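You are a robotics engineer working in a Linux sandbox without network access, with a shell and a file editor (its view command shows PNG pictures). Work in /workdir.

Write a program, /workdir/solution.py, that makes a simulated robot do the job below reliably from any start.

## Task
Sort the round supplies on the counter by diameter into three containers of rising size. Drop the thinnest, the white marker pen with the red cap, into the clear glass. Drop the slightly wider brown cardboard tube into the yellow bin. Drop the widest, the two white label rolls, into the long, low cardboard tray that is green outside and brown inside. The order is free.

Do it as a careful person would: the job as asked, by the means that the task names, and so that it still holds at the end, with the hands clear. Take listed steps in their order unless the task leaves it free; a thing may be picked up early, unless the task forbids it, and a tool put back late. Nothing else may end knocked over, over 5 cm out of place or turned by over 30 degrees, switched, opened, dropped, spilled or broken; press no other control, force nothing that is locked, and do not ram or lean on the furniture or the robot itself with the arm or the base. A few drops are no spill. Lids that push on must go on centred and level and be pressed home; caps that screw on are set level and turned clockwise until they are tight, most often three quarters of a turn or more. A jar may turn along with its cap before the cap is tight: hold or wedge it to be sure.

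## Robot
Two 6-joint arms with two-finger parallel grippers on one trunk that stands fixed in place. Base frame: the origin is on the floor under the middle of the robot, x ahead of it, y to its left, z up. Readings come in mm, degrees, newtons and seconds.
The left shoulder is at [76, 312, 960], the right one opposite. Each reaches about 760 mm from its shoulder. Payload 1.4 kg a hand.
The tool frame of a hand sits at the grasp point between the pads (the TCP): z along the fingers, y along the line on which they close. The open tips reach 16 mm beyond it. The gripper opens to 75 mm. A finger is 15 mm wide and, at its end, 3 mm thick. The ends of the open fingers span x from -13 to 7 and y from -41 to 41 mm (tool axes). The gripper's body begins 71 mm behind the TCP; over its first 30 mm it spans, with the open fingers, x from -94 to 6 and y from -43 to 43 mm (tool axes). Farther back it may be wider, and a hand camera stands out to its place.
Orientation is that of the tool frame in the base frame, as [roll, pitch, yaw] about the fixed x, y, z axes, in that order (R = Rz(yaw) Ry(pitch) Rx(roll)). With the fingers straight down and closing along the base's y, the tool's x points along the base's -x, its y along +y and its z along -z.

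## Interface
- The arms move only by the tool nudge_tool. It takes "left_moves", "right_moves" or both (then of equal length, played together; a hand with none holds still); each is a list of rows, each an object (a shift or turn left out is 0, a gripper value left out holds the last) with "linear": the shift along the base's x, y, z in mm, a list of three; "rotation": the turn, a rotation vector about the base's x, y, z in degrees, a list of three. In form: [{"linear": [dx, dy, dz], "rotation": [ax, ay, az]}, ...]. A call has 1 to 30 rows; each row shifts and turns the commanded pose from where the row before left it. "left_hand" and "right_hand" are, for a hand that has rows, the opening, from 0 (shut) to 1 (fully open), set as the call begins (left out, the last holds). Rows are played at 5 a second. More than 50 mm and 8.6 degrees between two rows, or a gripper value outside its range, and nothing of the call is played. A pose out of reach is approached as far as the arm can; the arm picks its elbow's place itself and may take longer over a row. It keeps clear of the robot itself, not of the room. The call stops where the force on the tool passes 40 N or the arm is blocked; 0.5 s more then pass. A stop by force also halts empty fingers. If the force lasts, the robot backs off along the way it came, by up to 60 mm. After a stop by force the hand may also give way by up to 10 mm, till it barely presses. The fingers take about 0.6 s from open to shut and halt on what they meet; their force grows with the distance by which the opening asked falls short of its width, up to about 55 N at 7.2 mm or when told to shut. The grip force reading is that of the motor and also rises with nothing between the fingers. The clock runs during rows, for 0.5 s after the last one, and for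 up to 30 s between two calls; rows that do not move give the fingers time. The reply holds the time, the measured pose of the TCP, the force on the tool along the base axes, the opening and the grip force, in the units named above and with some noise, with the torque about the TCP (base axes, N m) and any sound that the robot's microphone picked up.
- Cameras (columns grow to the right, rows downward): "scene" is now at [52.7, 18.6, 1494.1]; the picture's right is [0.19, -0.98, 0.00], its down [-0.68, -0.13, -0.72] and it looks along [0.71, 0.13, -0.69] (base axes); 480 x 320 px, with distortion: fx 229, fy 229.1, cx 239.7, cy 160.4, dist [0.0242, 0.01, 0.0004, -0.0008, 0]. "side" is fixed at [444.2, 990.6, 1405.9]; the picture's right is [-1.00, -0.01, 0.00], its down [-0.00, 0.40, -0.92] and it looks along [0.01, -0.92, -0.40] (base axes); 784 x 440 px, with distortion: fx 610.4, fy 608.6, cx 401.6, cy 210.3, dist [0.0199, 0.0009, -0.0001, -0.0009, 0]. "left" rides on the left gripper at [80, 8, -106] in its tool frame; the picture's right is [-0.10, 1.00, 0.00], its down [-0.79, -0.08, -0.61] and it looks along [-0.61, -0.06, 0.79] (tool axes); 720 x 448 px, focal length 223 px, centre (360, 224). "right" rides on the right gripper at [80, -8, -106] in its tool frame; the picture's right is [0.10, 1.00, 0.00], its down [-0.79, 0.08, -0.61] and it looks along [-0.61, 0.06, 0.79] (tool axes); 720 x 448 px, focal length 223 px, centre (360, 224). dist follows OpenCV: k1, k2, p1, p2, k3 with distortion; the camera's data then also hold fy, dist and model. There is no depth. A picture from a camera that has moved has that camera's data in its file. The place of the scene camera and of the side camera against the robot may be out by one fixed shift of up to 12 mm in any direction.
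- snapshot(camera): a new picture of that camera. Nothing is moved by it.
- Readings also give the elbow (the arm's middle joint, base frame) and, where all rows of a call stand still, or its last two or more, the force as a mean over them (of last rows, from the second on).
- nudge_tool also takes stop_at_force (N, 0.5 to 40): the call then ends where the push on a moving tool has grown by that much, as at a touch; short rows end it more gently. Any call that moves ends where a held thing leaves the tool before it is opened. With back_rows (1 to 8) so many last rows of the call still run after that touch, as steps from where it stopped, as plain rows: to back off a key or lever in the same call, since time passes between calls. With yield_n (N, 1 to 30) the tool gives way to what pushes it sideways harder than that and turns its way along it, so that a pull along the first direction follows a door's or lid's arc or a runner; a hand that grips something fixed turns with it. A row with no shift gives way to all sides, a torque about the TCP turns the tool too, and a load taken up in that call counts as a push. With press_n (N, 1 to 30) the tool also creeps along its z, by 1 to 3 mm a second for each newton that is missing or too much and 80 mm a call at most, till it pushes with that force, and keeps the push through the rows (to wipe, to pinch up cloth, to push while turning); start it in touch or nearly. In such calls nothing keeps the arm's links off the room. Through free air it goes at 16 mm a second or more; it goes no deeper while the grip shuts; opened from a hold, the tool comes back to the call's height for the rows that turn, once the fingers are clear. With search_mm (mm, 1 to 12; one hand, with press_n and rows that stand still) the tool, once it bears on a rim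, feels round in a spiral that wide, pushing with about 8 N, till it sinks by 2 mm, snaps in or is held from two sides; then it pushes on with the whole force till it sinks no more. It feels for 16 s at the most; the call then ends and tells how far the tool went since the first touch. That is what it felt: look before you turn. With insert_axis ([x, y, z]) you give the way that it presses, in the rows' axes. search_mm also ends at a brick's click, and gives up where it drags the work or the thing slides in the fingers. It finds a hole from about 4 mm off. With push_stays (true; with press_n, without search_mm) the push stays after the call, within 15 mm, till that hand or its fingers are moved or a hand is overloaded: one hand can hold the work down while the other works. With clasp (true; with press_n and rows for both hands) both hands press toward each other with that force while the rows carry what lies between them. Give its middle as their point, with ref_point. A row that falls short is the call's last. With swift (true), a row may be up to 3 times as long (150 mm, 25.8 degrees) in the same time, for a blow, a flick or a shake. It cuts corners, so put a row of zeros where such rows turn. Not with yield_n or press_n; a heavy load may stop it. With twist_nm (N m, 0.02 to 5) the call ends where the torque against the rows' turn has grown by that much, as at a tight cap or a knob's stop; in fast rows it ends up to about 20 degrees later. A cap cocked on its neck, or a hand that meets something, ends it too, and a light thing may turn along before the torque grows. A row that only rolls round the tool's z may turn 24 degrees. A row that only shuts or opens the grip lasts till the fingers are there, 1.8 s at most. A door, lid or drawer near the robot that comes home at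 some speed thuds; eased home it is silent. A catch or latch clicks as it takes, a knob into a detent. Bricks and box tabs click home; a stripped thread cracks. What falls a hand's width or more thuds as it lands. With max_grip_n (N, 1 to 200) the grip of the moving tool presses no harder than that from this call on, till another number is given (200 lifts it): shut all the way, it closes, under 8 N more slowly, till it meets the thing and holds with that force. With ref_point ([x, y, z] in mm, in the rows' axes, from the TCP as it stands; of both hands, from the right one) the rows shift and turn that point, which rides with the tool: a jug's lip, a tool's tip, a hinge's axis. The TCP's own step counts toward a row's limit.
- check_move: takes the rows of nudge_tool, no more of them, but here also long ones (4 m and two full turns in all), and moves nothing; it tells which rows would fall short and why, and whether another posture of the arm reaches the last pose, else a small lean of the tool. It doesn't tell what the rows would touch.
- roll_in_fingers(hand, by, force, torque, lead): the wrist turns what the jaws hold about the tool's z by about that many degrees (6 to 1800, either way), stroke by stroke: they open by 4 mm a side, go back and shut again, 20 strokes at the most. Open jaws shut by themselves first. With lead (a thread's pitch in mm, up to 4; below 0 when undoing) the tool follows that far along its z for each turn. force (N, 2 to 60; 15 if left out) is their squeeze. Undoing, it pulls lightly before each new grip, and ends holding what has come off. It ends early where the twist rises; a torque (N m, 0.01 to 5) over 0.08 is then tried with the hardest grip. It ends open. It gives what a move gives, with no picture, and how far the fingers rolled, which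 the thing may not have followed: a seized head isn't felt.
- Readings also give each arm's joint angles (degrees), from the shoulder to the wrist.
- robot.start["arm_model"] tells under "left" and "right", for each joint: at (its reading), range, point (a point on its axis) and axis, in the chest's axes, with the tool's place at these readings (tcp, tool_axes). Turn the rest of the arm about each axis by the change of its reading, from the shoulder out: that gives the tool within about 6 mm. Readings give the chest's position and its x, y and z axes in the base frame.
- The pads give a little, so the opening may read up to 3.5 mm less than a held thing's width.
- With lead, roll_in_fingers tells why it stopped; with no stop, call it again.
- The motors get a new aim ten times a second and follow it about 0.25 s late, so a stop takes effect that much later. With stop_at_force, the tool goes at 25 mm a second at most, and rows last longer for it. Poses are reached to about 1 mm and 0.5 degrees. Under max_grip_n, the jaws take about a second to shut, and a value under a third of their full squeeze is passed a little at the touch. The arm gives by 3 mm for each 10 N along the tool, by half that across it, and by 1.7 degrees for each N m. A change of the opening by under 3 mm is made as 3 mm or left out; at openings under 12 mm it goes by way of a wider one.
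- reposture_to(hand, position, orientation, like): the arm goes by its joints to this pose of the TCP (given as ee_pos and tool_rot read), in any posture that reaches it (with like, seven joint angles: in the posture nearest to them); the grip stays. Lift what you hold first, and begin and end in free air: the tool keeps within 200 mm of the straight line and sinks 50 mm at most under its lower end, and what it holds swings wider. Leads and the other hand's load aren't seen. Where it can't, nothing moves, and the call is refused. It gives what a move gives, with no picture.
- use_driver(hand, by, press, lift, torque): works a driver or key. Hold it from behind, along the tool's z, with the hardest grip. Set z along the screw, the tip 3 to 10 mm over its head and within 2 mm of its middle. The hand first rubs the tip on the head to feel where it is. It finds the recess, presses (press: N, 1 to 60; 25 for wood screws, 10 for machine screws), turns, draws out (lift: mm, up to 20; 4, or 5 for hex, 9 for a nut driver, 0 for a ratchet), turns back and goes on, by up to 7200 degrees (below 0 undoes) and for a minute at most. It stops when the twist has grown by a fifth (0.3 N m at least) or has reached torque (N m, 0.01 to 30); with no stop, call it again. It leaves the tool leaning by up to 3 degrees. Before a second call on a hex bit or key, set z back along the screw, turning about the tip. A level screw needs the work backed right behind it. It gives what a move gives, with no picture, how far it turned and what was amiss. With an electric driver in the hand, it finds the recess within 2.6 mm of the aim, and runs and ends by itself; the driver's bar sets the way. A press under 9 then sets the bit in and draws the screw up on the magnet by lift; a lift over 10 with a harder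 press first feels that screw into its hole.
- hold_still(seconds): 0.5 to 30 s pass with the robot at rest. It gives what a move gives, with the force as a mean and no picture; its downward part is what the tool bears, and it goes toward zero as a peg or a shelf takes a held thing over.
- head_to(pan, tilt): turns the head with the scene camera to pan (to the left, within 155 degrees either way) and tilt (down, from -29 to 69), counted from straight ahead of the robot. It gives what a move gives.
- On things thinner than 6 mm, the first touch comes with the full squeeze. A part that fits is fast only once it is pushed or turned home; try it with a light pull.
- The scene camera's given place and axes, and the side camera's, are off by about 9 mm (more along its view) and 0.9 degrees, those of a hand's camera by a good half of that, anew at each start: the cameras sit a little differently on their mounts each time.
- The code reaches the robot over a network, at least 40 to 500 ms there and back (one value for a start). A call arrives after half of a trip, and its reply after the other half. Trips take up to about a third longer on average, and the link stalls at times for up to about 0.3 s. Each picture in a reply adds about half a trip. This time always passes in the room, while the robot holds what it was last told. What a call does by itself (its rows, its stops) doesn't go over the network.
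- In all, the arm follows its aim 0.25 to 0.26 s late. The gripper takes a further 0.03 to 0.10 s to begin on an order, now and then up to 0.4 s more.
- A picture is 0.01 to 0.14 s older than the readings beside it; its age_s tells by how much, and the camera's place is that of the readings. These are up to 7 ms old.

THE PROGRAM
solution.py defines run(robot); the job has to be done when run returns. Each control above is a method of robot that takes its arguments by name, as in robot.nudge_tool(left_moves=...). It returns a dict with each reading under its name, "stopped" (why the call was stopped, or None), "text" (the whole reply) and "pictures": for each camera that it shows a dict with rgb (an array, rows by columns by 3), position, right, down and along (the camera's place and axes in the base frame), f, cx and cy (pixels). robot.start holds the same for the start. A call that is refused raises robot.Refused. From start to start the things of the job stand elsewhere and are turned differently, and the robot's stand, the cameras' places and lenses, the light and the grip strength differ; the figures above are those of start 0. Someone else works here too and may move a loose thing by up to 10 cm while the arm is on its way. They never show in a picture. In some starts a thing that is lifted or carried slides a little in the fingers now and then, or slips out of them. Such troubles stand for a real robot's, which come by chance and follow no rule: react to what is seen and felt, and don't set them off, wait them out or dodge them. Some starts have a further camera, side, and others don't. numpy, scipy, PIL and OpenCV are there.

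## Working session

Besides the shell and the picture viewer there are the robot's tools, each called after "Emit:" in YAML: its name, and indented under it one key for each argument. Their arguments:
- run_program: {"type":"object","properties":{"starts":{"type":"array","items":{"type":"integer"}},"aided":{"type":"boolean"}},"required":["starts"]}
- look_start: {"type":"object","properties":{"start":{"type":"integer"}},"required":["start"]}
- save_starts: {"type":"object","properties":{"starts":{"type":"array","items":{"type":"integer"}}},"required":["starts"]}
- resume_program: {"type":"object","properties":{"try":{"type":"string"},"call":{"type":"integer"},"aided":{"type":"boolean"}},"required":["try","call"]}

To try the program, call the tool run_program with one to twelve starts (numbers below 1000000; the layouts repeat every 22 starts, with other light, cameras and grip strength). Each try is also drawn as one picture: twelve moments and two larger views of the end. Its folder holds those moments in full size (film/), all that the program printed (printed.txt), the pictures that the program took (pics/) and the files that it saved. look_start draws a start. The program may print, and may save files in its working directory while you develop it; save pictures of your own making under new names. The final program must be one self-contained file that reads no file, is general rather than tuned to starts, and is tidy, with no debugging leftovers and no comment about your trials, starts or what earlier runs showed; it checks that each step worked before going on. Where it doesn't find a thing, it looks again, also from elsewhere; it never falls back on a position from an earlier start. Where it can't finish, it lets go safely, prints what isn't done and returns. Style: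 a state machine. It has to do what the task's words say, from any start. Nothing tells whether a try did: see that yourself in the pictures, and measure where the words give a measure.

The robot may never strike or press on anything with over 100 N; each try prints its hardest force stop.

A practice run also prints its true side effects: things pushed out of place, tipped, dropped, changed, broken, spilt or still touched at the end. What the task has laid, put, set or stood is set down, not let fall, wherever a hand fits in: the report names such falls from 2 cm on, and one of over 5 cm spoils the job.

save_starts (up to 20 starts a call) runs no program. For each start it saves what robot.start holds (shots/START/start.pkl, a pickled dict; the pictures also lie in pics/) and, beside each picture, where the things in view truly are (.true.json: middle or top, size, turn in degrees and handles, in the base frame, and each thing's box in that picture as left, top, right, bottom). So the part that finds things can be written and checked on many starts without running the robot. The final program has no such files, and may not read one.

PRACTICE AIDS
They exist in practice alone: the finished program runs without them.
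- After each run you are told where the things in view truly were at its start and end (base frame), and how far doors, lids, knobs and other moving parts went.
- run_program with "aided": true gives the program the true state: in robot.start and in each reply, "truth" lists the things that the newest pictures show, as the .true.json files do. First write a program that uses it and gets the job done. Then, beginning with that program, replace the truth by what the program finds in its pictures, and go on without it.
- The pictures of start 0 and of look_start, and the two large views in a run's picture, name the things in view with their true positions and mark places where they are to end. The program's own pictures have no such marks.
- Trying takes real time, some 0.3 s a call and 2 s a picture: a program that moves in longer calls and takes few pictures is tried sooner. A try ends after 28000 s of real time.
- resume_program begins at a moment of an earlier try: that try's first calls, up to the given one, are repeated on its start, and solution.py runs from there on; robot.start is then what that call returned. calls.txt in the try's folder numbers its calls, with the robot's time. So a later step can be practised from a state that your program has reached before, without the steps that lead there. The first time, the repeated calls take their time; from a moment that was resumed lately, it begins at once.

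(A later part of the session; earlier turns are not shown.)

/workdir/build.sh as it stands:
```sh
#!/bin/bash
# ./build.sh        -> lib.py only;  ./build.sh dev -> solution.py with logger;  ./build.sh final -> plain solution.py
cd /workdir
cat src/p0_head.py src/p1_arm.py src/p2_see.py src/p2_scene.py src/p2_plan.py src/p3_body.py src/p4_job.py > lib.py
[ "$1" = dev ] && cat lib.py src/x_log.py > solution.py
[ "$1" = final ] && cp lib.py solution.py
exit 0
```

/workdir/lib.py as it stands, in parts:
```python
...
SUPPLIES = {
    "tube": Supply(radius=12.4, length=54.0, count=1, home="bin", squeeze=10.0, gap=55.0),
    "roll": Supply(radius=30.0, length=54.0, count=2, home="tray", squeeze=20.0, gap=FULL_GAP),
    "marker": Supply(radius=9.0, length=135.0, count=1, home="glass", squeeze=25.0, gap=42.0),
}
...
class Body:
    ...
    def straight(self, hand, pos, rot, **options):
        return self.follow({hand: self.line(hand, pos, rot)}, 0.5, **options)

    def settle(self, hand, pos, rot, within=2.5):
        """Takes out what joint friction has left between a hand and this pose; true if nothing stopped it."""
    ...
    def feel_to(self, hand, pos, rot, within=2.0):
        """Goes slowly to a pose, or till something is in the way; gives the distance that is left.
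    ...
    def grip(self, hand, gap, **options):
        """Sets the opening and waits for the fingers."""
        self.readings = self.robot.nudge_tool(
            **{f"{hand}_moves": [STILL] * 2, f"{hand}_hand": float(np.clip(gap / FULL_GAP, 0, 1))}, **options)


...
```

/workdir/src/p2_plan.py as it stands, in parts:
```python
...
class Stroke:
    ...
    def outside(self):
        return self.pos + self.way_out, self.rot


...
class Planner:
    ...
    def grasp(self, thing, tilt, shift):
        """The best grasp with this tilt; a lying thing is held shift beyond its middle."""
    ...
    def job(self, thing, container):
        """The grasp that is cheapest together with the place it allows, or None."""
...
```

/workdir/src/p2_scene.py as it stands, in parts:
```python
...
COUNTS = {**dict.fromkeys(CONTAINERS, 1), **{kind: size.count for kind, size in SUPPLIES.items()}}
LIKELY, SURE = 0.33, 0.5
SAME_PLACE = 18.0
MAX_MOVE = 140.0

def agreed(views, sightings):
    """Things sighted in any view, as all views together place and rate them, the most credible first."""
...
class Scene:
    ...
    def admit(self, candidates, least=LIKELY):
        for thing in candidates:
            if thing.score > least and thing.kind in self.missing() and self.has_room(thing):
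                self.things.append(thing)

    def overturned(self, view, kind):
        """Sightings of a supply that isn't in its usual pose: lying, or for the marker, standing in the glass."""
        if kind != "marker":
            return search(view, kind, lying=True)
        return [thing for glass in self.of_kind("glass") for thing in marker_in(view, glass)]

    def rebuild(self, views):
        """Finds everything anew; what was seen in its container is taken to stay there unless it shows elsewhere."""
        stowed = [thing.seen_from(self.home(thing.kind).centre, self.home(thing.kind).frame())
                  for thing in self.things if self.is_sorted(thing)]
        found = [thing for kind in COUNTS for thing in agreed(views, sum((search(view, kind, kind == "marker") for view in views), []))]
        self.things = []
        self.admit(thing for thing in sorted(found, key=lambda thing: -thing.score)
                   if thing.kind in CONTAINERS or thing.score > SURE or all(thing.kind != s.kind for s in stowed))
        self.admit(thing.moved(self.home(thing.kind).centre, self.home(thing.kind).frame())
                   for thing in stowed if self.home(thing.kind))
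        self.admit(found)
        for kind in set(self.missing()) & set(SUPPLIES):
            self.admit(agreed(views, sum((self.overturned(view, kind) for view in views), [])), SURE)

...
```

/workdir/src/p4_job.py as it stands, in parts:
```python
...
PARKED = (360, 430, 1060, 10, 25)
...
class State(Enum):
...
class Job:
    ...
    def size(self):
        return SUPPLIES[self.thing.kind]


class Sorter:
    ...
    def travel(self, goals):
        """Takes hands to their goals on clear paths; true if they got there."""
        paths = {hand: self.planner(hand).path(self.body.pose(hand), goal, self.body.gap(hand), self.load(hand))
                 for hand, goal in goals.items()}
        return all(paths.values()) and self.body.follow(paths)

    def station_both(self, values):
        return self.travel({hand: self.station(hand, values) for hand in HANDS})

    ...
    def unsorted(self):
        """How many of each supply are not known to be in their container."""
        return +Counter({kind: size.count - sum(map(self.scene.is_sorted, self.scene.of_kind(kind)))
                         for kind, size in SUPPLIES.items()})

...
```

```bash
cd /workdir && cat src/p2_plan.py src/p3_body.py
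```

```text
# ---------------------------------------------------------------- planning

MIN_SLACK = 3.0
MIN_CLEARANCE = 4.0
MARKER_HOLD = 33.0


@dataclass
class Stroke:
    """A tool pose, and the straight way out of it, which is also the way in."""
    pos: np.ndarray
    rot: np.ndarray
    way_out: np.ndarray
    cost: float

    @property
    def inside(self):
        return self.pos, self.rot

    @property
    def outside(self):
        return self.pos + self.way_out, self.rot


def as_held(thing, pos, rot):
    """A supply in the tool frame, once the closing pads have centred it and squared it up."""
    load = thing.seen_from(pos, rot)
    return replace(load, centre=load.centre * [1, 0, 1], axis=unit(load.axis * [1, 0, 1]))


def stretch_cost(slack):
    return np.where(slack > MIN_SLACK, np.maximum(15 - slack, 0) * 0.13, np.inf)


class Planner:
    """Finds grasps, places and paths that one arm can reach without touching the given obstacles."""

    def __init__(self, arm, obstacles):
        self.arm, self.obstacles = arm, obstacles

    def check(self, pos, rot, gap, load=None):
        """Joint slack, clearance from the obstacles and the robot's height over the counter, for many poses."""
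        posture, slack = self.arm.solve(pos, rot)
        centres, radii = self.arm.hand_balls(gap)
        link_centres, link_radii = self.arm.link_balls(posture)
        own = len(link_radii) + len(radii)
        if load is not None:
            centres, radii = (np.concatenate(pair) for pair in zip((centres, radii), load_balls(load)))
        centres = np.concatenate([link_centres, pos[:, None] + centres @ rot.transpose(0, 2, 1)], 1)
        radii = np.broadcast_to(np.concatenate([link_radii, radii]), centres.shape[:2])
        low = centres[..., 2] - radii - COUNTER
        near = low < 140
        room = np.full(low.shape, 50.0)
        if self.obstacles:
            points = centres[near]
            room[near] = np.min([obstacle.distance(points) for obstacle in self.obstacles], 0) - radii[near]
        return slack, room.min(1), low[:, :own].min(1)

    def strain(self, pos, rot, gap, load):
        """A cost for being near limits and obstacles; infinite where a pose is ruled out."""
        slack, clearance, height = self.check(pos, rot, gap, load)
        cost = stretch_cost(slack) + np.maximum(20 - clearance, 0) ** 2 * 0.02
        return np.where((clearance > MIN_CLEARANCE) & (height > 1.0), cost, np.inf)

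    def best_stroke(self, pos, rot, cost, ways_out, gap, load=None):
        """The cheapest of the candidate poses that can be entered along one of its ways out, or None."""
        bound = cost + stretch_cost(self.arm.solve(pos, rot)[1])
        ranked = np.argsort(bound)[:min(np.isfinite(bound).sum(), 5000)]
        best = None
        for first in range(0, len(ranked), 80):
            batch = ranked[first:first + 80]
            if best and best.cost <= bound[batch[0]] + 0.2:
                break
            total = cost[batch] + self.strain(pos[batch], rot[batch], gap, load)
            index = batch[np.argsort(total)[:min(np.sum(total < (best.cost if best else np.inf)), 10)]]
            if not len(index):
                continue
            samples = pos[index, None, None] + ways_out[index, :, None] * np.linspace(0, 1, 8)[:, None]
            turned = np.broadcast_to(rot[index, None, None], samples.shape + (3,))
            along = self.strain(samples.reshape(-1, 3), turned.reshape(-1, 3, 3), gap, load)
            along = along.reshape(samples.shape[:-1]).max(-1) + 0.15 * np.arange(ways_out.shape[1]) + cost[index, None]
            i, way = np.unravel_index(np.argmin(along), along.shape)
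            if along[i, way] < (best.cost if best else np.inf):
                best = Stroke(pos[index[i]], rot[index[i]], ways_out[index[i], way], along[i, way])
        return best

    @staticmethod
    def ways_out(rot, rise):
        """Ways up by rise that stay in the plane of the fingers, from upright to leaning back."""
        back = unit(np.cross(UP, rot[..., 1]))
        up = np.cross(rot[..., 1], back)
        return (up[:, None] + back[:, None] * np.array([0, 0.3, 0.6, 0.9])[:, None]) * np.reshape(rise, (-1, 1, 1))

    def azimuth(self, point):
        return np.arctan2(point[1] - self.arm.base[1], point[0] - self.arm.base[0])

    def grasp(self, thing, tilt, shift):
        """The best grasp with this tilt; a lying thing is held shift beyond its middle."""
        size, outward = SUPPLIES[thing.kind], self.azimuth(thing.centre)
        centre = np.append(thing.centre[:2], COUNTER + half_height(thing.kind, thing.axis))
        if thing.upright:
            swing = np.radians(np.arange(-90, 91, 7.5))
            rot = tool_frame(outward + swing, tilt)
            pos = np.tile(centre + UP * (size.length / 2 - 10 - size.radius / 3), (len(rot), 1))
            cost = 0.5 * np.abs(swing)
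        else:
            flip, lean, skew = grid([0, np.pi], np.radians([0, -7, 7, -14, 14]), np.radians([0, -12, 12, -24, 24]))
            along = np.arctan2(thing.axis[1], thing.axis[0]) + flip
            rot = turn(heading(along + skew) * lean[:, None]) @ tool_frame(along + skew, tilt)
            pos = centre + heading(along) * shift
            tips = np.array([[x, y * (size.gap / 2 + 3), FINGERTIP] for x in (-6, 7) for y in (-1, 1)])
            short = COUNTER + 2.0 - pos[:, 2] - (rot[:, 2] @ tips.T).min(1)
            pos = pos + rot[..., 2] * (np.maximum(short, 0) / rot[:, 2, 2])[:, None]
            cost = 12 * np.abs(lean) + 14 * np.abs(skew) + 0.2 * np.abs(wrap(along - outward))
        return self.best_stroke(pos, rot, cost, self.ways_out(rot, 70.0), size.gap)

    def place(self, load, container):
        """The best tool pose that holds the load (given in the tool frame) just over the container's floor."""
        candidates = self.into_glass if container.kind == "glass" else self.into_box
        return self.best_stroke(*candidates(load, container), SUPPLIES[load.kind].gap, load)

    @staticmethod
    def into_glass(load, glass):
        size, box = SUPPLIES[load.kind], CONTAINERS[glass.kind]
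        lean, toward, spin, drop = grid(np.radians([0, 6, 12, 18, 24]), np.radians(np.arange(0, 360, 45)),
                                        np.radians(np.arange(0, 360, 10)), [5, 10, 16, 24, 34])
        down = heading(toward) * np.sin(lean)[:, None] - UP * np.cos(lean)[:, None]
        long_end = load.axis * np.sign(load.axis @ load.centre)
        rot = turn(down * spin[:, None]) @ turn(unit(np.cross(long_end, down)) * np.arccos(down @ long_end)[:, None])
        low = box.floor + drop + size.radius * np.sin(lean)
        depth = (box.back - low) / np.cos(lean)
        centre = glass.centre + UP * ((low + box.back) / 2)[:, None] + down * ((depth - size.length) / 2)[:, None]
        cost = np.where((lean > 0) | (toward == 0), 5.0 * lean + 0.1 * drop + 0.2 * np.maximum(drop - 16, 0), np.inf)
        return centre - rot @ load.centre, rot, cost, (-down * (depth + 25)[:, None])[:, None]

    def into_box(self, load, container):
        size, box = SUPPLIES[load.kind], CONTAINERS[container.kind]
        reach_x, reach_y = box.half_x - size.radius - 20, box.half_y - size.radius - 25
        slope = np.arctan2(load.axis[0], load.axis[2])
        tilt = slope + np.radians(np.arange(-270, 270, 9))
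        tilt = tilt[(tilt > 0.0) & (tilt < 1.25)]
        x, y, swing, tilt, drop = grid(np.linspace(-reach_x, reach_x, 3 + 4 * (reach_x > 40)),
                                       np.linspace(-reach_y, reach_y, 7), np.radians([-30, -15, 0, 15, 30]),
                                       tilt, [2, 9, 17, 28, 40])
        rot = tool_frame(self.azimuth(container.centre) + swing, tilt)
        axis = rot @ load.axis
        centre = (container.centre + np.outer(x, container.axis) + np.outer(y, np.cross(UP, container.axis))
                  + UP * (box.floor + drop + half_height(load.kind, axis))[:, None])
        askew = np.abs(wrap(4 * np.arccos(np.clip(axis[:, 2], -1, 1)))) / 4
        spread = (size.count - 1) * box.half_y * 0.44
        cost = (np.hypot(x, np.abs(y) - spread) * 0.015 + 0.5 * np.abs(swing) + 0.13 * drop + 0.4 * size.radius * askew)
        return centre - rot @ load.centre, rot, cost, self.ways_out(rot, box.back + 18 - box.floor - drop)

    def job(self, thing, container):
        """The grasp that is cheapest together with the place it allows, or None."""
        shifts = (MARKER_HOLD, -MARKER_HOLD) if thing.kind == "marker" else (0.0,)
        options = []
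        for tilt, shift in zip(*grid(np.radians(np.arange(20 if thing.upright else -40, 61, 5)), shifts)):
            grasp = self.grasp(thing, tilt, shift)
            place = grasp and self.place(as_held(thing, grasp.pos, grasp.rot), container)
            if place:
                extra = place.cost + 0.3 * angle_between(grasp.rot, place.rot) + 1.5 * (shift < 0)
                options.append(replace(grasp, cost=grasp.cost + extra))
        return min(options, key=lambda option: option.cost, default=None)

    def vantage(self, view, thing, pose, gap, load=None, stand_off=0.0):
        """The pose near the given one from which the camera (a view in the tool frame) sees the thing well."""
        back, rise, nod, roll = grid([0, 30, 60, 100, 140], [-30, 0, 30, 60], np.radians([0, 12, 24, 36, 48]),
                                     np.radians([0, -25, 25, -50, 50, -75, 75]))
        outward = heading(self.azimuth(pose[0]))
        pos = pose[0] - np.outer(back + stand_off, outward) + np.outer(rise + stand_off / 2, UP)
        rot = turn(np.outer(nod, np.cross(UP, outward))) @ pose[1] @ turn(np.outer(roll, UP))
        hidden = view.hides((thing.hull() - pos[:, None]) @ rot).mean(1)
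        cost = (hidden * (3 if thing.kind in BOXES else 8) + (back + np.abs(rise)) / 70 + 0.6 * (nod + np.abs(roll))
                + self.strain(pos, rot, gap, load))
        best = np.argmin(cost)
        return (pos[best], rot[best]) if np.isfinite(cost[best]) else pose

    def path(self, start, goal, gap, load=None):
        """Poses from start to goal, by the joints and arched over what is in the way, or None."""
        ends = self.arm.solve(*(np.array(pair) for pair in zip(start, goal)))[0]
        s = np.linspace(0, 1, 41)[:, None]
        direct = ends[0] + (ends[1] - ends[0]) * s
        arch = np.minimum(np.sin(np.pi * s) * 1.5, 1)
        high = self.arm.solve(self.arm.base + [420, 0, COUNTER + 260], tool_frame(0.0, np.radians(50)))[0]
        raised = (high - direct) * [0, 1, 1, 1, 0, 0]
        best, best_room = None, 0.0
        for lift, blend in ((0, 0), (20, 0), (40, 0), (70, 0), (0, 0.3), (20, 0.3), (0, 0.6), (0, 1.0)):
            pos, rot = self.arm.pose(direct + raised * arch * blend)
            pos = pos + UP * lift * arch
            slack, clearance, height = self.check(pos, rot, gap, load)
            if load is not None:
                height = np.minimum(height, (pos + rot @ load.centre)[:, 2] - half_height(load.kind, rot @ load.axis) - COUNTER)
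            room = np.minimum(clearance, height)
            if slack.min() < min(1.0, slack[0], slack[-1]) - 0.1:
                continue
            if room.min() >= min(16.0, room[0] - 1, room[-1] - 1):
                return pos, rot
            if room.min() > best_room:
                best, best_room = (pos, rot), room.min()
        return best



# ---------------------------------------------------------------- moving and looking

ROW_SHIFT = 36.0
ROW_TURN = np.radians(6.5)
MAX_ROWS = 30
TOUCH_FORCE = 20.0
STILL = {"linear": [0.0, 0.0, 0.0], "rotation": [0.0, 0.0, 0.0]}


class Body:
    """The robot in true poses: plays paths, works the fingers and takes pictures."""

    def __init__(self, robot):
        self.robot, self.readings = robot, robot.start
        chest = np.array(robot.start["chest position"], float)
        self.arms = {hand: Arm(hand, robot.start["arm_model"][hand], chest) for hand in HANDS}
        self.mounts = dict.fromkeys(HANDS, 0.0)
        self.tints = dict.fromkeys(HANDS, 1.0)

    def reading(self, hand):
        rot = Rotation.from_euler("xyz", self.readings[f"{hand}_tool_rot"], degrees=True).as_matrix()
        return np.array(self.readings[f"{hand}_ee_pos"], float), rot

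    def pose(self, hand):
        return self.arms[hand].true_pose(*self.reading(hand))

    def gap(self, hand):
        return float(self.readings[f"{hand}_finger_gap"])

    def shoot(self, hand):
        """A new picture from a hand's camera, with the reading of the tool's pose."""
        return self.robot.snapshot(camera=hand)["pictures"][hand], self.reading(hand)

    def develop(self, hand, picture, reading):
        """A picture as a view in the tool frame."""
        pos, rot = reading
        axes = np.stack([picture["right"], picture["down"], picture["along"]], 1)
        return View(picture, rot.T @ (picture["position"] - pos) + self.mounts[hand], rot.T @ axes, self.tints[hand])

    def gripper(self, hand):
        return fingers(FINGER_HULL, self.gap(hand)) + [BODY_HULL]

    def tool_view(self, hand):
        return self.develop(hand, *self.shoot(hand)).without(*self.gripper(hand))

    def view(self, hand):
        return self.tool_view(hand).moved(*self.pose(hand))

    def calibrate(self, hand, shots):
        """Learns from a hand's pictures of the room its camera's colour cast and mount, and its wrist's offset."""
        arm = self.arms[hand]
        white = np.mean([white_of(picture["rgb"]) for picture, _ in shots[1:]], 0)
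        self.tints[hand] = white / white.mean()
        self.mounts[hand] = mount_error([self.develop(hand, *shot) for shot in shots], self.gap(hand))
        views = [self.develop(hand, *shot).without(*self.gripper(hand)) for shot in shots]
        arm.calibrate(wrist_offset(arm, views, [reading for _, reading in shots]))

    def follow(self, paths, pace=1.0, **options):
        """Moves each hand through its poses with a soft start and stop; true if nothing stopped the move."""
        tracks = {}
        for hand, path in paths.items():
            pos, rot = self.arms[hand].reading(*path)
            effort = np.maximum(np.linalg.norm(np.diff(pos, axis=0), axis=1) / ROW_SHIFT,
                                angle_between(rot[1:], rot[:-1]) / ROW_TURN)
            tracks[hand] = pos, rot, np.concatenate([[0], np.cumsum(effort / pace + 1e-6)])
        count = int(np.ceil(max(effort[-1] for _, _, effort in tracks.values()))) + 2
        speed = np.minimum(np.minimum(np.arange(count), np.arange(count)[::-1]) + 1, 3)
        progress = np.concatenate([[0], np.cumsum(speed)]) / speed.sum()
        rows = {}
        for hand, (pos, rot, effort) in tracks.items():
            at = np.minimum(progress * effort[-1], effort[-1])
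            shifts = np.diff([np.interp(at, effort, pos[:, i]) for i in range(3)], axis=1).T
            frames = Slerp(effort, Rotation.from_matrix(rot))(at)
            turns = (frames[1:] * frames[:-1].inv()).as_rotvec(degrees=True)
            rows[f"{hand}_moves"] = [{"linear": s.tolist(), "rotation": t.tolist()}
                                     for s, t in zip(shifts, turns)] + [STILL] * 2
        for first in range(0, count + 2, MAX_ROWS):
            batch = {name: moves[first:first + MAX_ROWS] for name, moves in rows.items()}
            self.readings = self.robot.nudge_tool(**batch, **options)
            if self.readings["stopped"]:
                self.readings = self.robot.hold_still(seconds=1.0)
                return False
        return True

    def line(self, hand, pos, rot):
        """The straight path from where a hand is to a pose."""
        return tuple(np.array(pair) for pair in zip(self.pose(hand), (pos, rot)))

    def straight(self, hand, pos, rot, **options):
        return self.follow({hand: self.line(hand, pos, rot)}, 0.5, **options)

    def settle(self, hand, pos, rot, within=2.5):
        """Takes out what joint friction has left between a hand and this pose; true if nothing stopped it."""
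        for _ in range(3):
            now = self.pose(hand)
            if np.linalg.norm(pos - now[0]) < within and angle_between(rot, now[1]) < 0.012 * within:
                break
            if not self.straight(hand, pos, rot):
                return False
        return True

    def feel_to(self, hand, pos, rot, within=2.0):
        """Goes slowly to a pose, or till something is in the way; gives the distance that is left.

        Joint friction can pass for a touch, so a stop counts only where the hand then gets no farther.
        """
        before, left = np.inf, np.linalg.norm(self.pose(hand)[0] - pos)
        while within < left < before - 3:
            self.straight(hand, pos, rot, stop_at_force=TOUCH_FORCE)
            before, left = left, np.linalg.norm(self.pose(hand)[0] - pos)
        return left

    def grip(self, hand, gap, **options):
        """Sets the opening and waits for the fingers."""
        self.readings = self.robot.nudge_tool(
            **{f"{hand}_moves": [STILL] * 2, f"{hand}_hand": float(np.clip(gap / FULL_GAP, 0, 1))}, **options)
```

```bash
cd /workdir && cat src/p4_job.py src/x_log.py rep.py
```

```text
# ---------------------------------------------------------------- the job

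# Poses of the left hand (the right one mirrors them): x, y, z in mm, then azimuth and tilt in degrees.
LOOKOUTS = [(500, 200, 1090, 0, 32), (400, 220, 1045, 0, 20), (470, 380, 1080, 15, 28), (450, 130, 1130, -15, 33),
            (350, 300, 1010, 0, 5)]
USUAL_LOOKOUTS = 2
PARKED = (360, 430, 1060, 10, 25)
CLEAR_HEIGHT = COUNTER + 125
MAX_PICKS = 6
MAX_CARRIES = 6
MAX_SEARCHES = 3
MAX_ALARMS = 3


class State(Enum):
    RAISE = auto()
    CALIBRATE = auto()
    SURVEY = auto()
    CHOOSE = auto()
    APPROACH = auto()
    AIM = auto()
    GRIP = auto()
    LIFT = auto()
    CARRY = auto()
    ALIGN = auto()
    LOWER = auto()
    RELEASE = auto()
    VERIFY = auto()
    PUT_BACK = auto()
    LET_GO = auto()
    FINISH = auto()
    END = auto()


@dataclass
class Job:
    """One supply on its way: load is the supply in the tool frame while it is held."""
    thing: Thing
    hand: str
    grasp: Stroke
    place: Stroke = None
    load: Thing = None
    carries: int = 0
    stand_off: float = 0.0

    @property
    def size(self):
        return SUPPLIES[self.thing.kind]


class Sorter:
    """The state machine: each state is the method of its name, which returns the next state."""

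    def __init__(self, robot):
        self.body, self.scene = Body(robot), Scene()
        self.first_shots = {hand: (robot.start["pictures"][hand], self.body.reading(hand)) for hand in HANDS}
        self.job = None
        self.picks = Counter()
        self.searches = self.alarms = 0

    def step(self, state):
        return getattr(self, f"do_{state.name.lower()}")()

    # -- helpers

    def planner(self, hand, without=None):
        return Planner(self.body.arms[hand], [thing for thing in self.scene.things if thing is not without])

    def station(self, hand, values):
        x, y, z, azimuth, tilt = values
        side = self.body.arms[hand].side
        return np.array([x, y * side, z]), tool_frame(np.radians(azimuth) * side, np.radians(tilt))

    def load(self, hand):
        return self.job.load if self.job and self.job.hand == hand else None

    def travel(self, goals):
        """Takes hands to their goals on clear paths; true if they got there."""
        paths = {hand: self.planner(hand).path(self.body.pose(hand), goal, self.body.gap(hand), self.load(hand))
                 for hand, goal in goals.items()}
        return all(paths.values()) and self.body.follow(paths)

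    def station_both(self, values):
        return self.travel({hand: self.station(hand, values) for hand in HANDS})

    def holding(self):
        return self.job.size.radius < self.body.gap(self.job.hand) < 2 * self.job.size.radius + 7

    def look_past_load(self):
        """Takes a picture, finds in it how the load sits, and gives the rest as a view in the tool frame."""
        job = self.job
        view = self.body.tool_view(job.hand)
        seen = refine(view, job.load, [6, 0.7, 6], [1, 10, 1], count=400)
        job.load = seen if seen.score > LIKELY else job.load
        return view.without(job.load.hull())

    def plan_place(self):
        job = self.job
        job.place = self.planner(job.hand).place(job.load, self.scene.home(job.thing.kind))
        return job.place is not None

    def unsorted(self):
        """How many of each supply are not known to be in their container."""
        return +Counter({kind: size.count - sum(map(self.scene.is_sorted, self.scene.of_kind(kind)))
                         for kind, size in SUPPLIES.items()})

    def carry_on(self):
        """Goes on with the load if it is still in the fingers."""
        if self.holding():
            return State.CARRY
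        print(f"The {self.job.thing.kind} slipped out of the fingers.")
        return State.LET_GO

    # -- states

    def do_raise(self):
        """Lifts both hands straight up over everything on the counter."""
        goals = {hand: self.body.pose(hand)[0] * [1, 1, 0] + UP * CLEAR_HEIGHT for hand in HANDS}
        paths = {hand: self.body.line(hand, pos, tool_frame(0.0, np.radians(10))) for hand, pos in goals.items()}
        return State.CALIBRATE if self.body.follow(paths, 0.6) else State.FINISH

    def do_calibrate(self):
        shots = {hand: [self.first_shots[hand]] for hand in HANDS}
        for lookout in reversed(LOOKOUTS[:USUAL_LOOKOUTS]):
            self.station_both(lookout)
            for hand in HANDS:
                shots[hand].append(self.body.shoot(hand))
        for hand in HANDS:
            self.body.calibrate(hand, shots[hand])
        return State.SURVEY

    def do_survey(self):
        """Looks over the counter with both hands, from more places if something doesn't show."""
        self.job, views = None, []
        for hand in HANDS:
            if self.body.gap(hand) < FULL_GAP - 5:
                self.body.grip(hand, FULL_GAP)
        for count, lookout in enumerate(LOOKOUTS, 1):
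            self.station_both(lookout)
            views += [self.body.view(hand) for hand in HANDS]
            if count >= USUAL_LOOKOUTS:
                self.scene.rebuild(views)
                if not self.scene.missing():
                    break
        return State.CHOOSE

    def do_choose(self):
        """Picks the next supply, and the hand and the grasp for it."""
        for kind, size in SUPPLIES.items():
            home = self.scene.home(kind)
            if home is None or self.picks[kind] >= MAX_PICKS * size.count:
                continue
            jobs = [Job(thing, hand, self.planner(hand, thing).job(thing, home))
                    for thing in self.scene.of_kind(kind) if not home.holds(thing) for hand in HANDS]
            self.job = min((job for job in jobs if job.grasp), key=lambda job: job.grasp.cost, default=None)
            if self.job:
                self.picks[kind] += 1
                return State.APPROACH
        self.searches += 1
        return State.SURVEY if self.unsorted() and self.searches < MAX_SEARCHES else State.FINISH

    def do_approach(self):
        job = self.job
        self.body.grip(job.hand, job.size.gap)
        goals = {hand: job.grasp.outside if hand == job.hand else self.station(hand, PARKED) for hand in HANDS}
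        return State.AIM if self.travel(goals) and self.body.settle(job.hand, *job.grasp.outside) else State.SURVEY

    def do_aim(self):
        """Looks at the supply and its neighbours from close by, and corrects the grasp."""
        job, scene = self.job, self.scene
        view = self.body.view(job.hand)
        found = scene.track(view, job.thing)
        if found is None:
            return State.SURVEY
        if found.apart(job.thing) > SAME_PLACE:
            scene.update(job.thing, found)
            return State.CHOOSE
        neighbours = [thing for thing in scene.things if thing is not job.thing and not scene.is_sorted(thing)
                      and thing.distance(job.grasp.pos) < 150]
        if self.alarms < MAX_ALARMS and any(scene.has_moved(view, thing) for thing in neighbours):
            self.alarms += 1
            return State.SURVEY
        twist = turn(UP * np.arcsin(np.cross(job.thing.axis, found.axis)[2]))
        pos = found.centre + twist @ (job.grasp.pos - job.thing.centre)
        pos[2] = job.grasp.pos[2] + 0.7 * np.clip(found.centre[2] - COUNTER - half_height(found.kind, found.axis), -4, 6)
        job.grasp = replace(job.grasp, pos=pos, rot=twist @ job.grasp.rot)
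        scene.update(job.thing, found)
        return State.GRIP

    def do_grip(self):
        job, body = self.job, self.body
        if not body.settle(job.hand, *job.grasp.outside) or body.feel_to(job.hand, *job.grasp.inside) > 7:
            return State.LET_GO
        body.grip(job.hand, 0.0, max_grip_n=job.size.squeeze)
        if not self.holding():
            return State.LET_GO
        job.load = as_held(job.thing, *body.pose(job.hand))
        self.scene.things.remove(job.thing)
        return State.LIFT

    def do_lift(self):
        self.body.straight(self.job.hand, *self.job.grasp.outside)
        return self.carry_on()

    def do_carry(self):
        """Takes the load over its container, held so that the camera sees the container."""
        job = self.job
        job.carries += 1
        view = self.look_past_load()
        if job.carries > MAX_CARRIES or not self.plan_place():
            return State.PUT_BACK
        goal = self.planner(job.hand).vantage(view, self.scene.home(job.thing.kind), job.place.outside,
                                              self.body.gap(job.hand), job.load, job.stand_off)
        return State.ALIGN if self.travel({job.hand: goal}) and self.holding() else self.carry_on()

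    def do_align(self):
        """Looks where the container is now and brings the load right above its place."""
        job, home = self.job, self.scene.home(self.job.thing.kind)
        found = self.scene.track(self.look_past_load().moved(*self.body.pose(job.hand)), home)
        if found is None:
            job.stand_off = (job.stand_off + 50) % 150
            return State.CARRY
        moved = found.apart(home) > SAME_PLACE
        self.scene.update(home, found)
        if moved or job.stand_off or not self.plan_place():
            job.stand_off = 0.0
            return State.CARRY
        there = self.travel({job.hand: job.place.outside}) and self.body.settle(job.hand, *job.place.outside, 3.0)
        return State.LOWER if there and self.holding() else self.carry_on()

    def do_lower(self):
        """Lowers the load into the container, unless it has slid in the fingers or the container has moved."""
        job, body = self.job, self.body
        planned = job.load
        view = self.look_past_load().moved(*body.pose(job.hand))
        if job.load.apart(planned) > 10 or self.scene.has_moved(view, self.scene.home(job.thing.kind)):
            return State.CARRY
        if body.feel_to(job.hand, *job.place.inside, 6.0) < 20:
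            return State.RELEASE
        body.straight(job.hand, *job.place.outside)
        return self.carry_on()

    def do_release(self):
        job = self.job
        job.load = None
        self.body.grip(job.hand, job.size.gap)
        self.body.straight(job.hand, *job.place.outside)
        return State.VERIFY

    def do_verify(self):
        """Looks into the container for the supply; if it doesn't show there, the survey will hunt for it."""
        kind, view = self.job.thing.kind, self.body.view(self.job.hand)
        found = self.scene.overturned(view, kind) + ([] if kind == "marker" else search(view, kind))
        self.scene.admit(sorted(filter(self.scene.is_sorted, found), key=lambda thing: -thing.score), SURE)
        return State.SURVEY

    def do_put_back(self):
        """Sets a load that can't be delivered down where it was taken."""
        job = self.job
        if self.travel({job.hand: job.grasp.outside}):
            self.body.feel_to(job.hand, *job.grasp.inside)
        return State.LET_GO

    def do_let_go(self):
        """Opens the fingers and backs away from the counter."""
        job = self.job
        job.load = None
        self.body.grip(job.hand, job.size.gap)
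        pos, rot = self.body.pose(job.hand)
        share = (job.grasp.outside[0][2] - pos[2]) / job.grasp.way_out[2]
        if share > 0.1:
            self.body.straight(job.hand, pos + job.grasp.way_out * share, rot)
        return State.SURVEY

    def do_finish(self):
        self.job = None
        self.station_both(PARKED)
        for kind, count in self.unsorted().items():
            print(f"Not done: {count} x {kind} not seen in the {SUPPLIES[kind].home}.")
        if not self.unsorted():
            print("Done: all supplies are in their containers.")
        return State.END


def run(robot):
    sorter, state = Sorter(robot), State.RAISE
    while state is not State.END:
        state = sorter.step(state)


# ---- dev logger (not part of the final program)
import pickle, time
NAMES={'marker pen':'marker','spent label core':'tube','label roll':'roll','water glass':'glass','returns bin':'bin','lip balm tray':'tray'}
class Spy:
    def __init__(s,robot):
        s.r=robot; s.start=robot.start; s.Refused=robot.Refused; s.log=[]; s.state=None; s.sorter=None; s.keep('start',{},robot.start)
    def keep(s,name,kw,rep):
        e={k:v for k,v in rep.items() if k!='pictures'}
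        e['pics']={c:{k:v for k,v in p.items() if k!='rgb'} for c,p in (rep.get('pictures') or {}).items()}
        e.update(call=name,kw=kw,state=s.state,n=len(s.log))
        if s.sorter and name=='snapshot': e['things']=[(t.kind,t.centre,t.axis,t.score) for t in s.sorter.scene.things]; j=s.sorter.job; e['load']=j and j.load and (j.load.kind,j.load.centre,j.load.axis)
        s.log.append(e); s.last=rep
    def __getattr__(s,name):
        def f(**kw):
            rep=getattr(s.r,name)(**kw); s.keep(name,kw,rep); return rep
        return f
def run(robot):
    global refine
    np.set_printoptions(suppress=True,precision=1,linewidth=200)
    spy=Spy(robot); S=Sorter(spy); spy.sorter=S; state=State.RAISE; out=open('out.txt','w')
    def say(*a): print(*a,file=out,flush=True)
    def true_of(t):
        T=[u for e in spy.log[-12:] for u in e.get('truth') or [] if NAMES.get(u['name'])==t.kind and 'centre' in u][::-1]
        if not T: return '?'
        c=t.centre; u=min(T,key=lambda u:round(np.linalg.norm((u['centre']-c)[:2])/8)); d=c-u['centre']
        return str(d[:2] if t.kind in CONTAINERS else d)
    track=Scene.track
    def t2(self,view,thing):
        f=track(self,view,thing); say('     track',thing.kind,'hid %.2f'%view.hides(thing.hull()).mean(),f and ('%.2f'%f.score,'moved %.1f'%f.apart(thing),'err',true_of(f))); return f
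    Scene.track=t2
    lp=Sorter.look_past_load
    def lp2(self):
        old=self.job.load; v=lp(self); l=self.job.load
        say('     load %.2f'%l.score,'same' if l is old else 'd=%.1f'%l.apart(old),l.centre,'ang %.0f'%np.degrees(np.arctan2(l.axis[0],l.axis[2])),'err',true_of(l.moved(*self.body.pose(self.job.hand))),'gap',self.body.gap(self.job.hand)); return v
    Sorter.look_past_load=lp2
    fo=Body.follow
    def fo2(self,paths,*a,**k):
        r=fo(self,paths,*a,**k)
        if S.job and S.job.hand in paths:
            h=S.job.hand; p,R=self.pose(h); P=paths[h]
            say('     move %.0fmm %.0fdeg'%(np.linalg.norm(P[0][-1]-P[0][0]),np.degrees(angle_between(P[1][-1],P[1][0]))),'left',p-P[0][-1],'%.1f'%np.degrees(angle_between(R,P[1][-1])),'F',self.readings[h+'_wrist_force'],'' if r else 'STOPPED')
        return r
    Body.follow=fo2
    try:
        while state is not State.END:
            spy.state=state.name; t0=time.process_time(); say('%.0f'%S.body.readings['time'],state.name)
            old=state; state=S.step(state)
            if old is State.CALIBRATE: say('    ',[(np.degrees(S.body.arms[h].offset[3:]),S.body.mounts[h]) for h in HANDS])
            if old in(State.SURVEY,State.VERIFY): say('    ',' | '.join('%s%s %.2f %s'%(t.kind,'*'*int(S.scene.is_sorted(t)),t.score,true_of(t)) for t in S.scene.things),'MISSING %s'%S.scene.missing() if S.scene.missing() else '','cpu %.1f'%(time.process_time()-t0))
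            if old is State.CHOOSE and S.job:
                j=S.job; say('    ',j.thing.kind,j.hand,j.thing.centre,'cost %.1f tilt %.0f'%(j.grasp.cost,np.degrees(np.arctan2(-j.grasp.rot[2,0],-j.grasp.rot[2,2]))),'cpu %.1f'%(time.process_time()-t0))
            if old is State.GRIP: say('     gap',S.body.gap(S.job.hand),'tcp',S.body.pose(S.job.hand)[0])
    finally:
        pickle.dump(dict(log=spy.log,calib={h:(S.body.mounts[h],S.body.tints[h],S.body.arms[h].offset) for h in HANDS}),open('log.pkl','wb'))
"""short report of dev-logged runs"""
import sys,glob,pickle,re,numpy as np
from dev import NAMES
def events(log):
    last={}; ev=[]
    for e in log:
        T=[t for t in e.get('truth') or [] if t['name'] in NAMES and 'centre' in t]
        if e['call']!='snapshot': continue
        for t in T:
            k=NAMES[t['name']]; c=np.array(t['centre'])
            if k in('glass','bin','tray'):
                if k in last and np.linalg.norm(c-last[k])>4: ev.append('%s moved %s by call %d %s'%(k,(c-last[k])[:2].astype(int),e['n'],e['state']))
                last[k]=c
    return ev
for run in sorted(sum((glob.glob('runs/'+a+'*') for a in sys.argv[1:]),[])):
    txt=open(run+'/out.txt').read(); st=re.findall(r'^(\d+) ([A-Z_]+)$',txt,re.M)
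    seq=' '.join(s for _,s in st)
    seq=seq.replace('RAISE CALIBRATE ','').replace('SURVEY CHOOSE APPROACH AIM GRIP LIFT CARRY ALIGN LOWER RELEASE VERIFY','ok')
    print(run[5:],st[-1][0]+'s',seq,'|',open(run+'/printed.txt').read().strip().replace('\n',' / ')[:400])
    try: print('    ',*events(pickle.load(open(run+'/log.pkl','rb'))['log']),sep=' ',end='')
    except Exception as x: print(x)
    tr={}
    for k,s in re.findall(r"track (\w+) hid \S+ \('([\d.]+)'",txt): tr.setdefault(k,[]).append(float(s))
    sv={}
    for k,s in re.findall(r"(\w+\*?) (\d\.\d\d) [\[?]",txt): sv.setdefault(k,[]).append(float(s))
    print(' track',' '.join('%s %.2f'%(k,min(v)) for k,v in tr.items()),'| min',' '.join('%s %.2f'%(k,min(v)) for k,v in sv.items() if min(v)<0.55),'| missing',re.findall(r'MISSING (\[.*?\])',txt))
```

```bash
cd /workdir && python - <<'EOF'
import re
p='src/p2_scene.py'; s=open(p).read()
s=s.replace('''LIKELY, SURE = 0.33, 0.5
''','''LIKELY, SURE = 0.33, 0.5
CONVINCING = {"tube": SURE, "roll": SURE, "marker": LIKELY}
''')
s=s.replace('''self.admit(agreed(views, sum((self.overturned(view, kind) for view in views), [])), SURE)''','''self.admit(agreed(views, sum((self.overturned(view, kind) for view in views), [])), CONVINCING[kind])''')
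open(p,'w').write(s)

p='src/p2_plan.py'; s=open(p).read()
s=s.replace('''        return self.pos + self.way_out, self.rot

''','''        return self.pos + self.way_out, self.rot

    def level_with(self, goal, pose):
        """The pose brought to the height of the goal, along the way out."""
        return pose[0] + self.way_out * (goal[0][2] - pose[0][2]) / self.way_out[2], pose[1]

''',1)
open(p,'w').write(s)

p='src/p4_job.py'; s=open(p).read()
s=s.replace('''key=lambda thing: -thing.score), SURE)
        return State.SURVEY''','''key=lambda thing: -thing.score), CONVINCING[kind])
        return State.SURVEY''')
s=s.replace('''MAX_ALARMS = 3
''','''MAX_ALARMS = 3
MAX_FAULTS = 4
''')
s=s.replace('''        self.searches = self.alarms = 0

    def step(self, state):
        return getattr(self, f"do_{state.name.lower()}")()
''','''        self.searches = self.alarms = self.faults = 0

    def step(self, state):
        try:
            return getattr(self, f"do_{state.name.lower()}")()
        except Exception as fault:
            print(f"{state.name} failed: {fault!r}")
            self.faults += 1
            return self.after_fault(state)

    def after_fault(self, state):
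        """The state that makes the hands safe after a refused call or another fault."""
        if state is State.FINISH:
            return State.END
        if self.job and self.job.load and state is not State.PUT_BACK:
            return State.PUT_BACK
        if self.job and state is not State.LET_GO:
            return State.LET_GO
        return State.SURVEY if self.faults < MAX_FAULTS else State.FINISH
''')
s=s.replace('''        job = self.job
        if self.travel({job.hand: job.grasp.outside}):
            self.body.feel_to(job.hand, *job.grasp.inside)
        return State.LET_GO
''','''        hand, grasp = self.job.hand, self.job.grasp
        for _ in range(3):
            if self.travel({hand: grasp.outside}) and self.body.settle(hand, *grasp.outside):
                break
        self.body.feel_to(hand, *grasp.level_with(grasp.inside, self.body.pose(hand)))
        return State.LET_GO
''')
s=s.replace('''        job = self.job
        job.load = None
        self.body.grip(job.hand, job.size.gap)
        pos, rot = self.body.pose(job.hand)
        share = (job.grasp.outside[0][2] - pos[2]) / job.grasp.way_out[2]
        if share > 0.1:
            self.body.straight(job.hand, pos + job.grasp.way_out * share, rot)
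        return State.SURVEY
''','''        job = self.job
        job.load = None
        self.body.grip(job.hand, job.size.gap)
        pose = self.body.pose(job.hand)
        clear = job.grasp.level_with(job.grasp.outside, pose)
        if clear[0][2] > pose[0][2] + 5:
            self.body.straight(job.hand, *clear)
        return State.SURVEY
''')
s=s.replace('''        self.job = None
        self.station_both(PARKED)
        for kind, count in self.unsorted().items():
            print(f"Not done: {count} x {kind} not seen in the {SUPPLIES[kind].home}.")
        if not self.unsorted():
            print("Done: all supplies are in their containers.")
        return State.END
''','''        self.job = None
        for kind, count in self.unsorted().items():
            print(f"Not done: {count} x {kind} not seen in the {SUPPLIES[kind].home}.")
        if not self.unsorted():
            print("Done: all supplies are in their containers.")
        self.station_both(PARKED)
        return State.END
''')
open(p,'w').write(s)
EOF
./build.sh dev && python -c "import solution" && grep -n -B12 -A6 "LET_GO" runs/012_start1/out.txt | head -60; grep -n -B14 -A6 "LET_GO" runs/012_start6/out.txt | head -50
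```

```text
22-40 CARRY
23-     load 0.70 d=3.3 [5.4 0.  4.9] ang -122 err [2.3 1.2 3.8] gap 24.3
24-     move 213mm 66deg left [-1.3  4.  17.9] 1.5 F [1.3, 2.2, 2.5] 
25-44 ALIGN
26-     load 0.69 d=5.7 [5.3 0.3 3.7] ang -127 err [ 2.5 -1.5  3.1] gap 24.3
27-     track bin hid 0.34 ('0.37', 'moved 5.5', 'err', '[5.5 0.4]')
28-44 CARRY
29-     load 0.79 d=9.4 [6.3 0.1 1.1] ang -135 err [-0.2 -1.   3.3] gap 24.3
30-44 PUT_BACK
31-     move 208mm 64deg left [  4.2  -4.3 -14.7] 1.9 F [4.9, 4.0, 0.8] 
32-     move 56mm 2deg left [ 1.   1.1 18.6] 1.5 F [0.5, -0.5, 2.0] 
33-     move 19mm 2deg left [-0.4  1.2 -1.8] 0.7 F [-3.5, -2.7, 0.8] 
34:53 LET_GO
35-     move 72mm 0deg left [ -2.2  -3.  -21.7] 2.0 F [0.4, -0.2, -3.4] 
36-56 SURVEY
37-     tube 0.87 [ 1.7 -1.8  0.4] | roll 0.78 [ 2.8 -0.6 -0.6] | tray 0.75 [ 4.7 -3.3] | roll 0.74 [ 1.7 -1.  -0.1] | bin 0.68 [ 4.  -2.3] | marker 0.65 [-1.1 -1.5  0.7] | glass 0.50 [-3.3 -2.1]  cpu 3.1
38-64 CHOOSE
39-     tube right [492.7  98.2 887.4] cost 5.2 tilt 55 cpu 0.5
40-64 APPROACH
--
53-90 CARRY
54-     load 0.62 d=1.8 [1.5 0.3 4.9] ang -125 err [1.6 1.1 3.1] gap 24.6
55-     move 216mm 49deg left [-0.9  2.  22.3] 2.2 F [-6.4, -2.8, -0.4] 
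56-93 ALIGN
57-     load 0.65 d=13.9 [3.4 0.  0.9] ang -136 err [-1.4 -0.7  1.6] gap 24.6
58-     track bin hid 0.28 ('0.49', 'moved 4.9', 'err', '[ 1.9 -0.2]')
59-93 CARRY
60-     load 0.65 d=0.4 [ 3.6 -0.   0.8] ang -136 err [-1.7 -0.7  1.5] gap 24.6
61-93 PUT_BACK
62-     move 216mm 48deg left [  4.6  -4.3 -15.9] 2.0 F [3.7, 3.8, 0.0] 
63-     move 54mm 2deg left [-1.3  1.5 16. ] 1.7 F [0.8, -0.7, 2.0] 
64-     move 16mm 2deg left [-1.5  0.7 -1.7] 0.3 F [-1.6, -2.5, -0.2] 
65:102 LET_GO
66-     move 72mm 0deg left [  0.2  -0.8 -19. ] 1.8 F [0.1, 0.1, -2.9] 
67-105 SURVEY
68-     tube 0.87 [ 3.2 -1.6 -1.2] | roll 0.78 [ 2.4 -0.6 -0.2] | roll 0.75 [ 3.  -1.4 -2.1] | tray 0.75 [ 5.  -3.2] | bin 0.67 [ 4.2 -2.3] | marker 0.66 [-2.5 -1.3  3. ] | glass 0.50 [-3.  -1.5]  cpu 3.5
69-114 CHOOSE
70-     tube right [494.2 102.4 885.8] cost 5.3 tilt 55 cpu 0.5
71-114 APPROACH
--
92-     move 4mm 1deg left [ 1.5 -1.  -0.5] 0.4 F [-4.5, -4.3, -1.1] 
93-148 LOWER
94-     load 0.73 d=0.4 [7.6 0.  1.3] ang -135 err [-1.8  2.7  2.4] gap 24.0
95-     move 97mm 0deg left [-44.    2.9  65. ] 1.1 F [6.3, 4.7, 1.1] STOPPED
96-     load 0.78 d=1.0 [ 7.3 -0.1  1.2] ang -135 err [-0.2 -0.   4.2] gap 24.0
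97-     move 20mm 1deg left [ 1.6 -1.8 -2.5] 0.5 F [-2.0, 0.1, -2.4] 
98-154 CARRY
99-     load 0.78 d=0.7 [ 7.4 -0.5  1.3] ang -135 err [-1.8  1.4  3.6] gap 24.0
100-154 PUT_BACK
101-     move 207mm 49deg left [ 2.3 -0.5  3.9] 1.2 F [5.0, 5.2, -0.1] 
102-     move 74mm 1deg left [-1.1  1.6 17.1] 1.8 F [-0.8, 0.0, 1.2] 
103-     move 17mm 2deg left [-1.4 -0.4 -1.4] 0.5 F [-0.6, -1.7, 1.0] 
104:163 LET_GO
105-     move 73mm 0deg left [ -1.3  -1.7 -19.1] 1.7 F [-0.1, -0.7, -2.9] 
106-166 SURVEY
107-     tube 0.86 [ 3.5 -0.7 -1.1] | roll 0.78 [ 2.5 -0.2 -0.1] | tray 0.75 [ 4.9 -2.9] | roll 0.74 [ 3.2 -1.3 -2.1] | bin 0.68 [ 4.1 -1.8] | marker 0.65 [-1.   0.3  0.9] | glass 0.51 [-4.3 -1.7]  cpu 3.0
108-173 CHOOSE
109-     tube right [492.5 102.3 885.9] cost 5.3 tilt 55 cpu 0.4
110-173 APPROACH
--
101-152 SURVEY
102-     roll* 0.75 [ 2.1  1.5 -1.5] | tray 0.74 [2.5 2.9] | tube* 0.74 [ 4.6 -0.9 -3.7] | roll* 0.73 [ 2.1  2.5 -1. ] | bin 0.71 [2.8 1.7] | marker 0.69 [ 1.5 -0.4 -0.2] | glass 0.56 [ 0.6 -1.1]  cpu 3.1
103-158 CHOOSE
104-     marker left [475.5 214.6 868.8] cost 1.6 tilt -40 cpu 1.1
105-158 APPROACH
106-     move 114mm 123deg left [ 0.2 -2.   6. ] 1.6 F [0.4, -0.3, 1.6] 
107-     move 6mm 2deg left [-0.   0.4  0. ] 0.3 F [-0.2, 0.0, 1.9] 
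108-173 AIM
109-     track marker hid 0.00 ('0.80', 'moved 1.6', 'err', '[2.5 0.  0.1]')
110-173 GRIP
111-     move 70mm 1deg left [1.4 1.  0.4] 0.5 F [-0.4, 0.4, 2.9] 
112-     gap 16.2 tcp [463.7 254.4 879.2]
113-179 LIFT
114-     move 69mm 0deg left [ -5.5  -1.1 -11.6] 2.0 F [-1.1, -0.7, -0.9] STOPPED
115:183 LET_GO
116-     move 12mm 0deg left [-0.  -0.  -5.7] 0.8 F [-0.6, -0.9, -1.7] 
117-187 SURVEY
118-     roll* 0.76 [ 1.8  2.1 -1.6] | tube* 0.76 [ 4.6 -0.7 -4.1] | tray 0.74 [3.9 2. ] | roll* 0.73 [ 2.3  3.1 -1.4] | bin 0.71 [2.8 1.2] | marker 0.65 [ 1.4 -1.8 -0.9] | glass 0.62 [-4.4 -0.6]  cpu 3.3
119-197 CHOOSE
120-     marker left [465.4 228.2 868.1] cost 1.6 tilt -40 cpu 1.2
121-197 APPROACH
```

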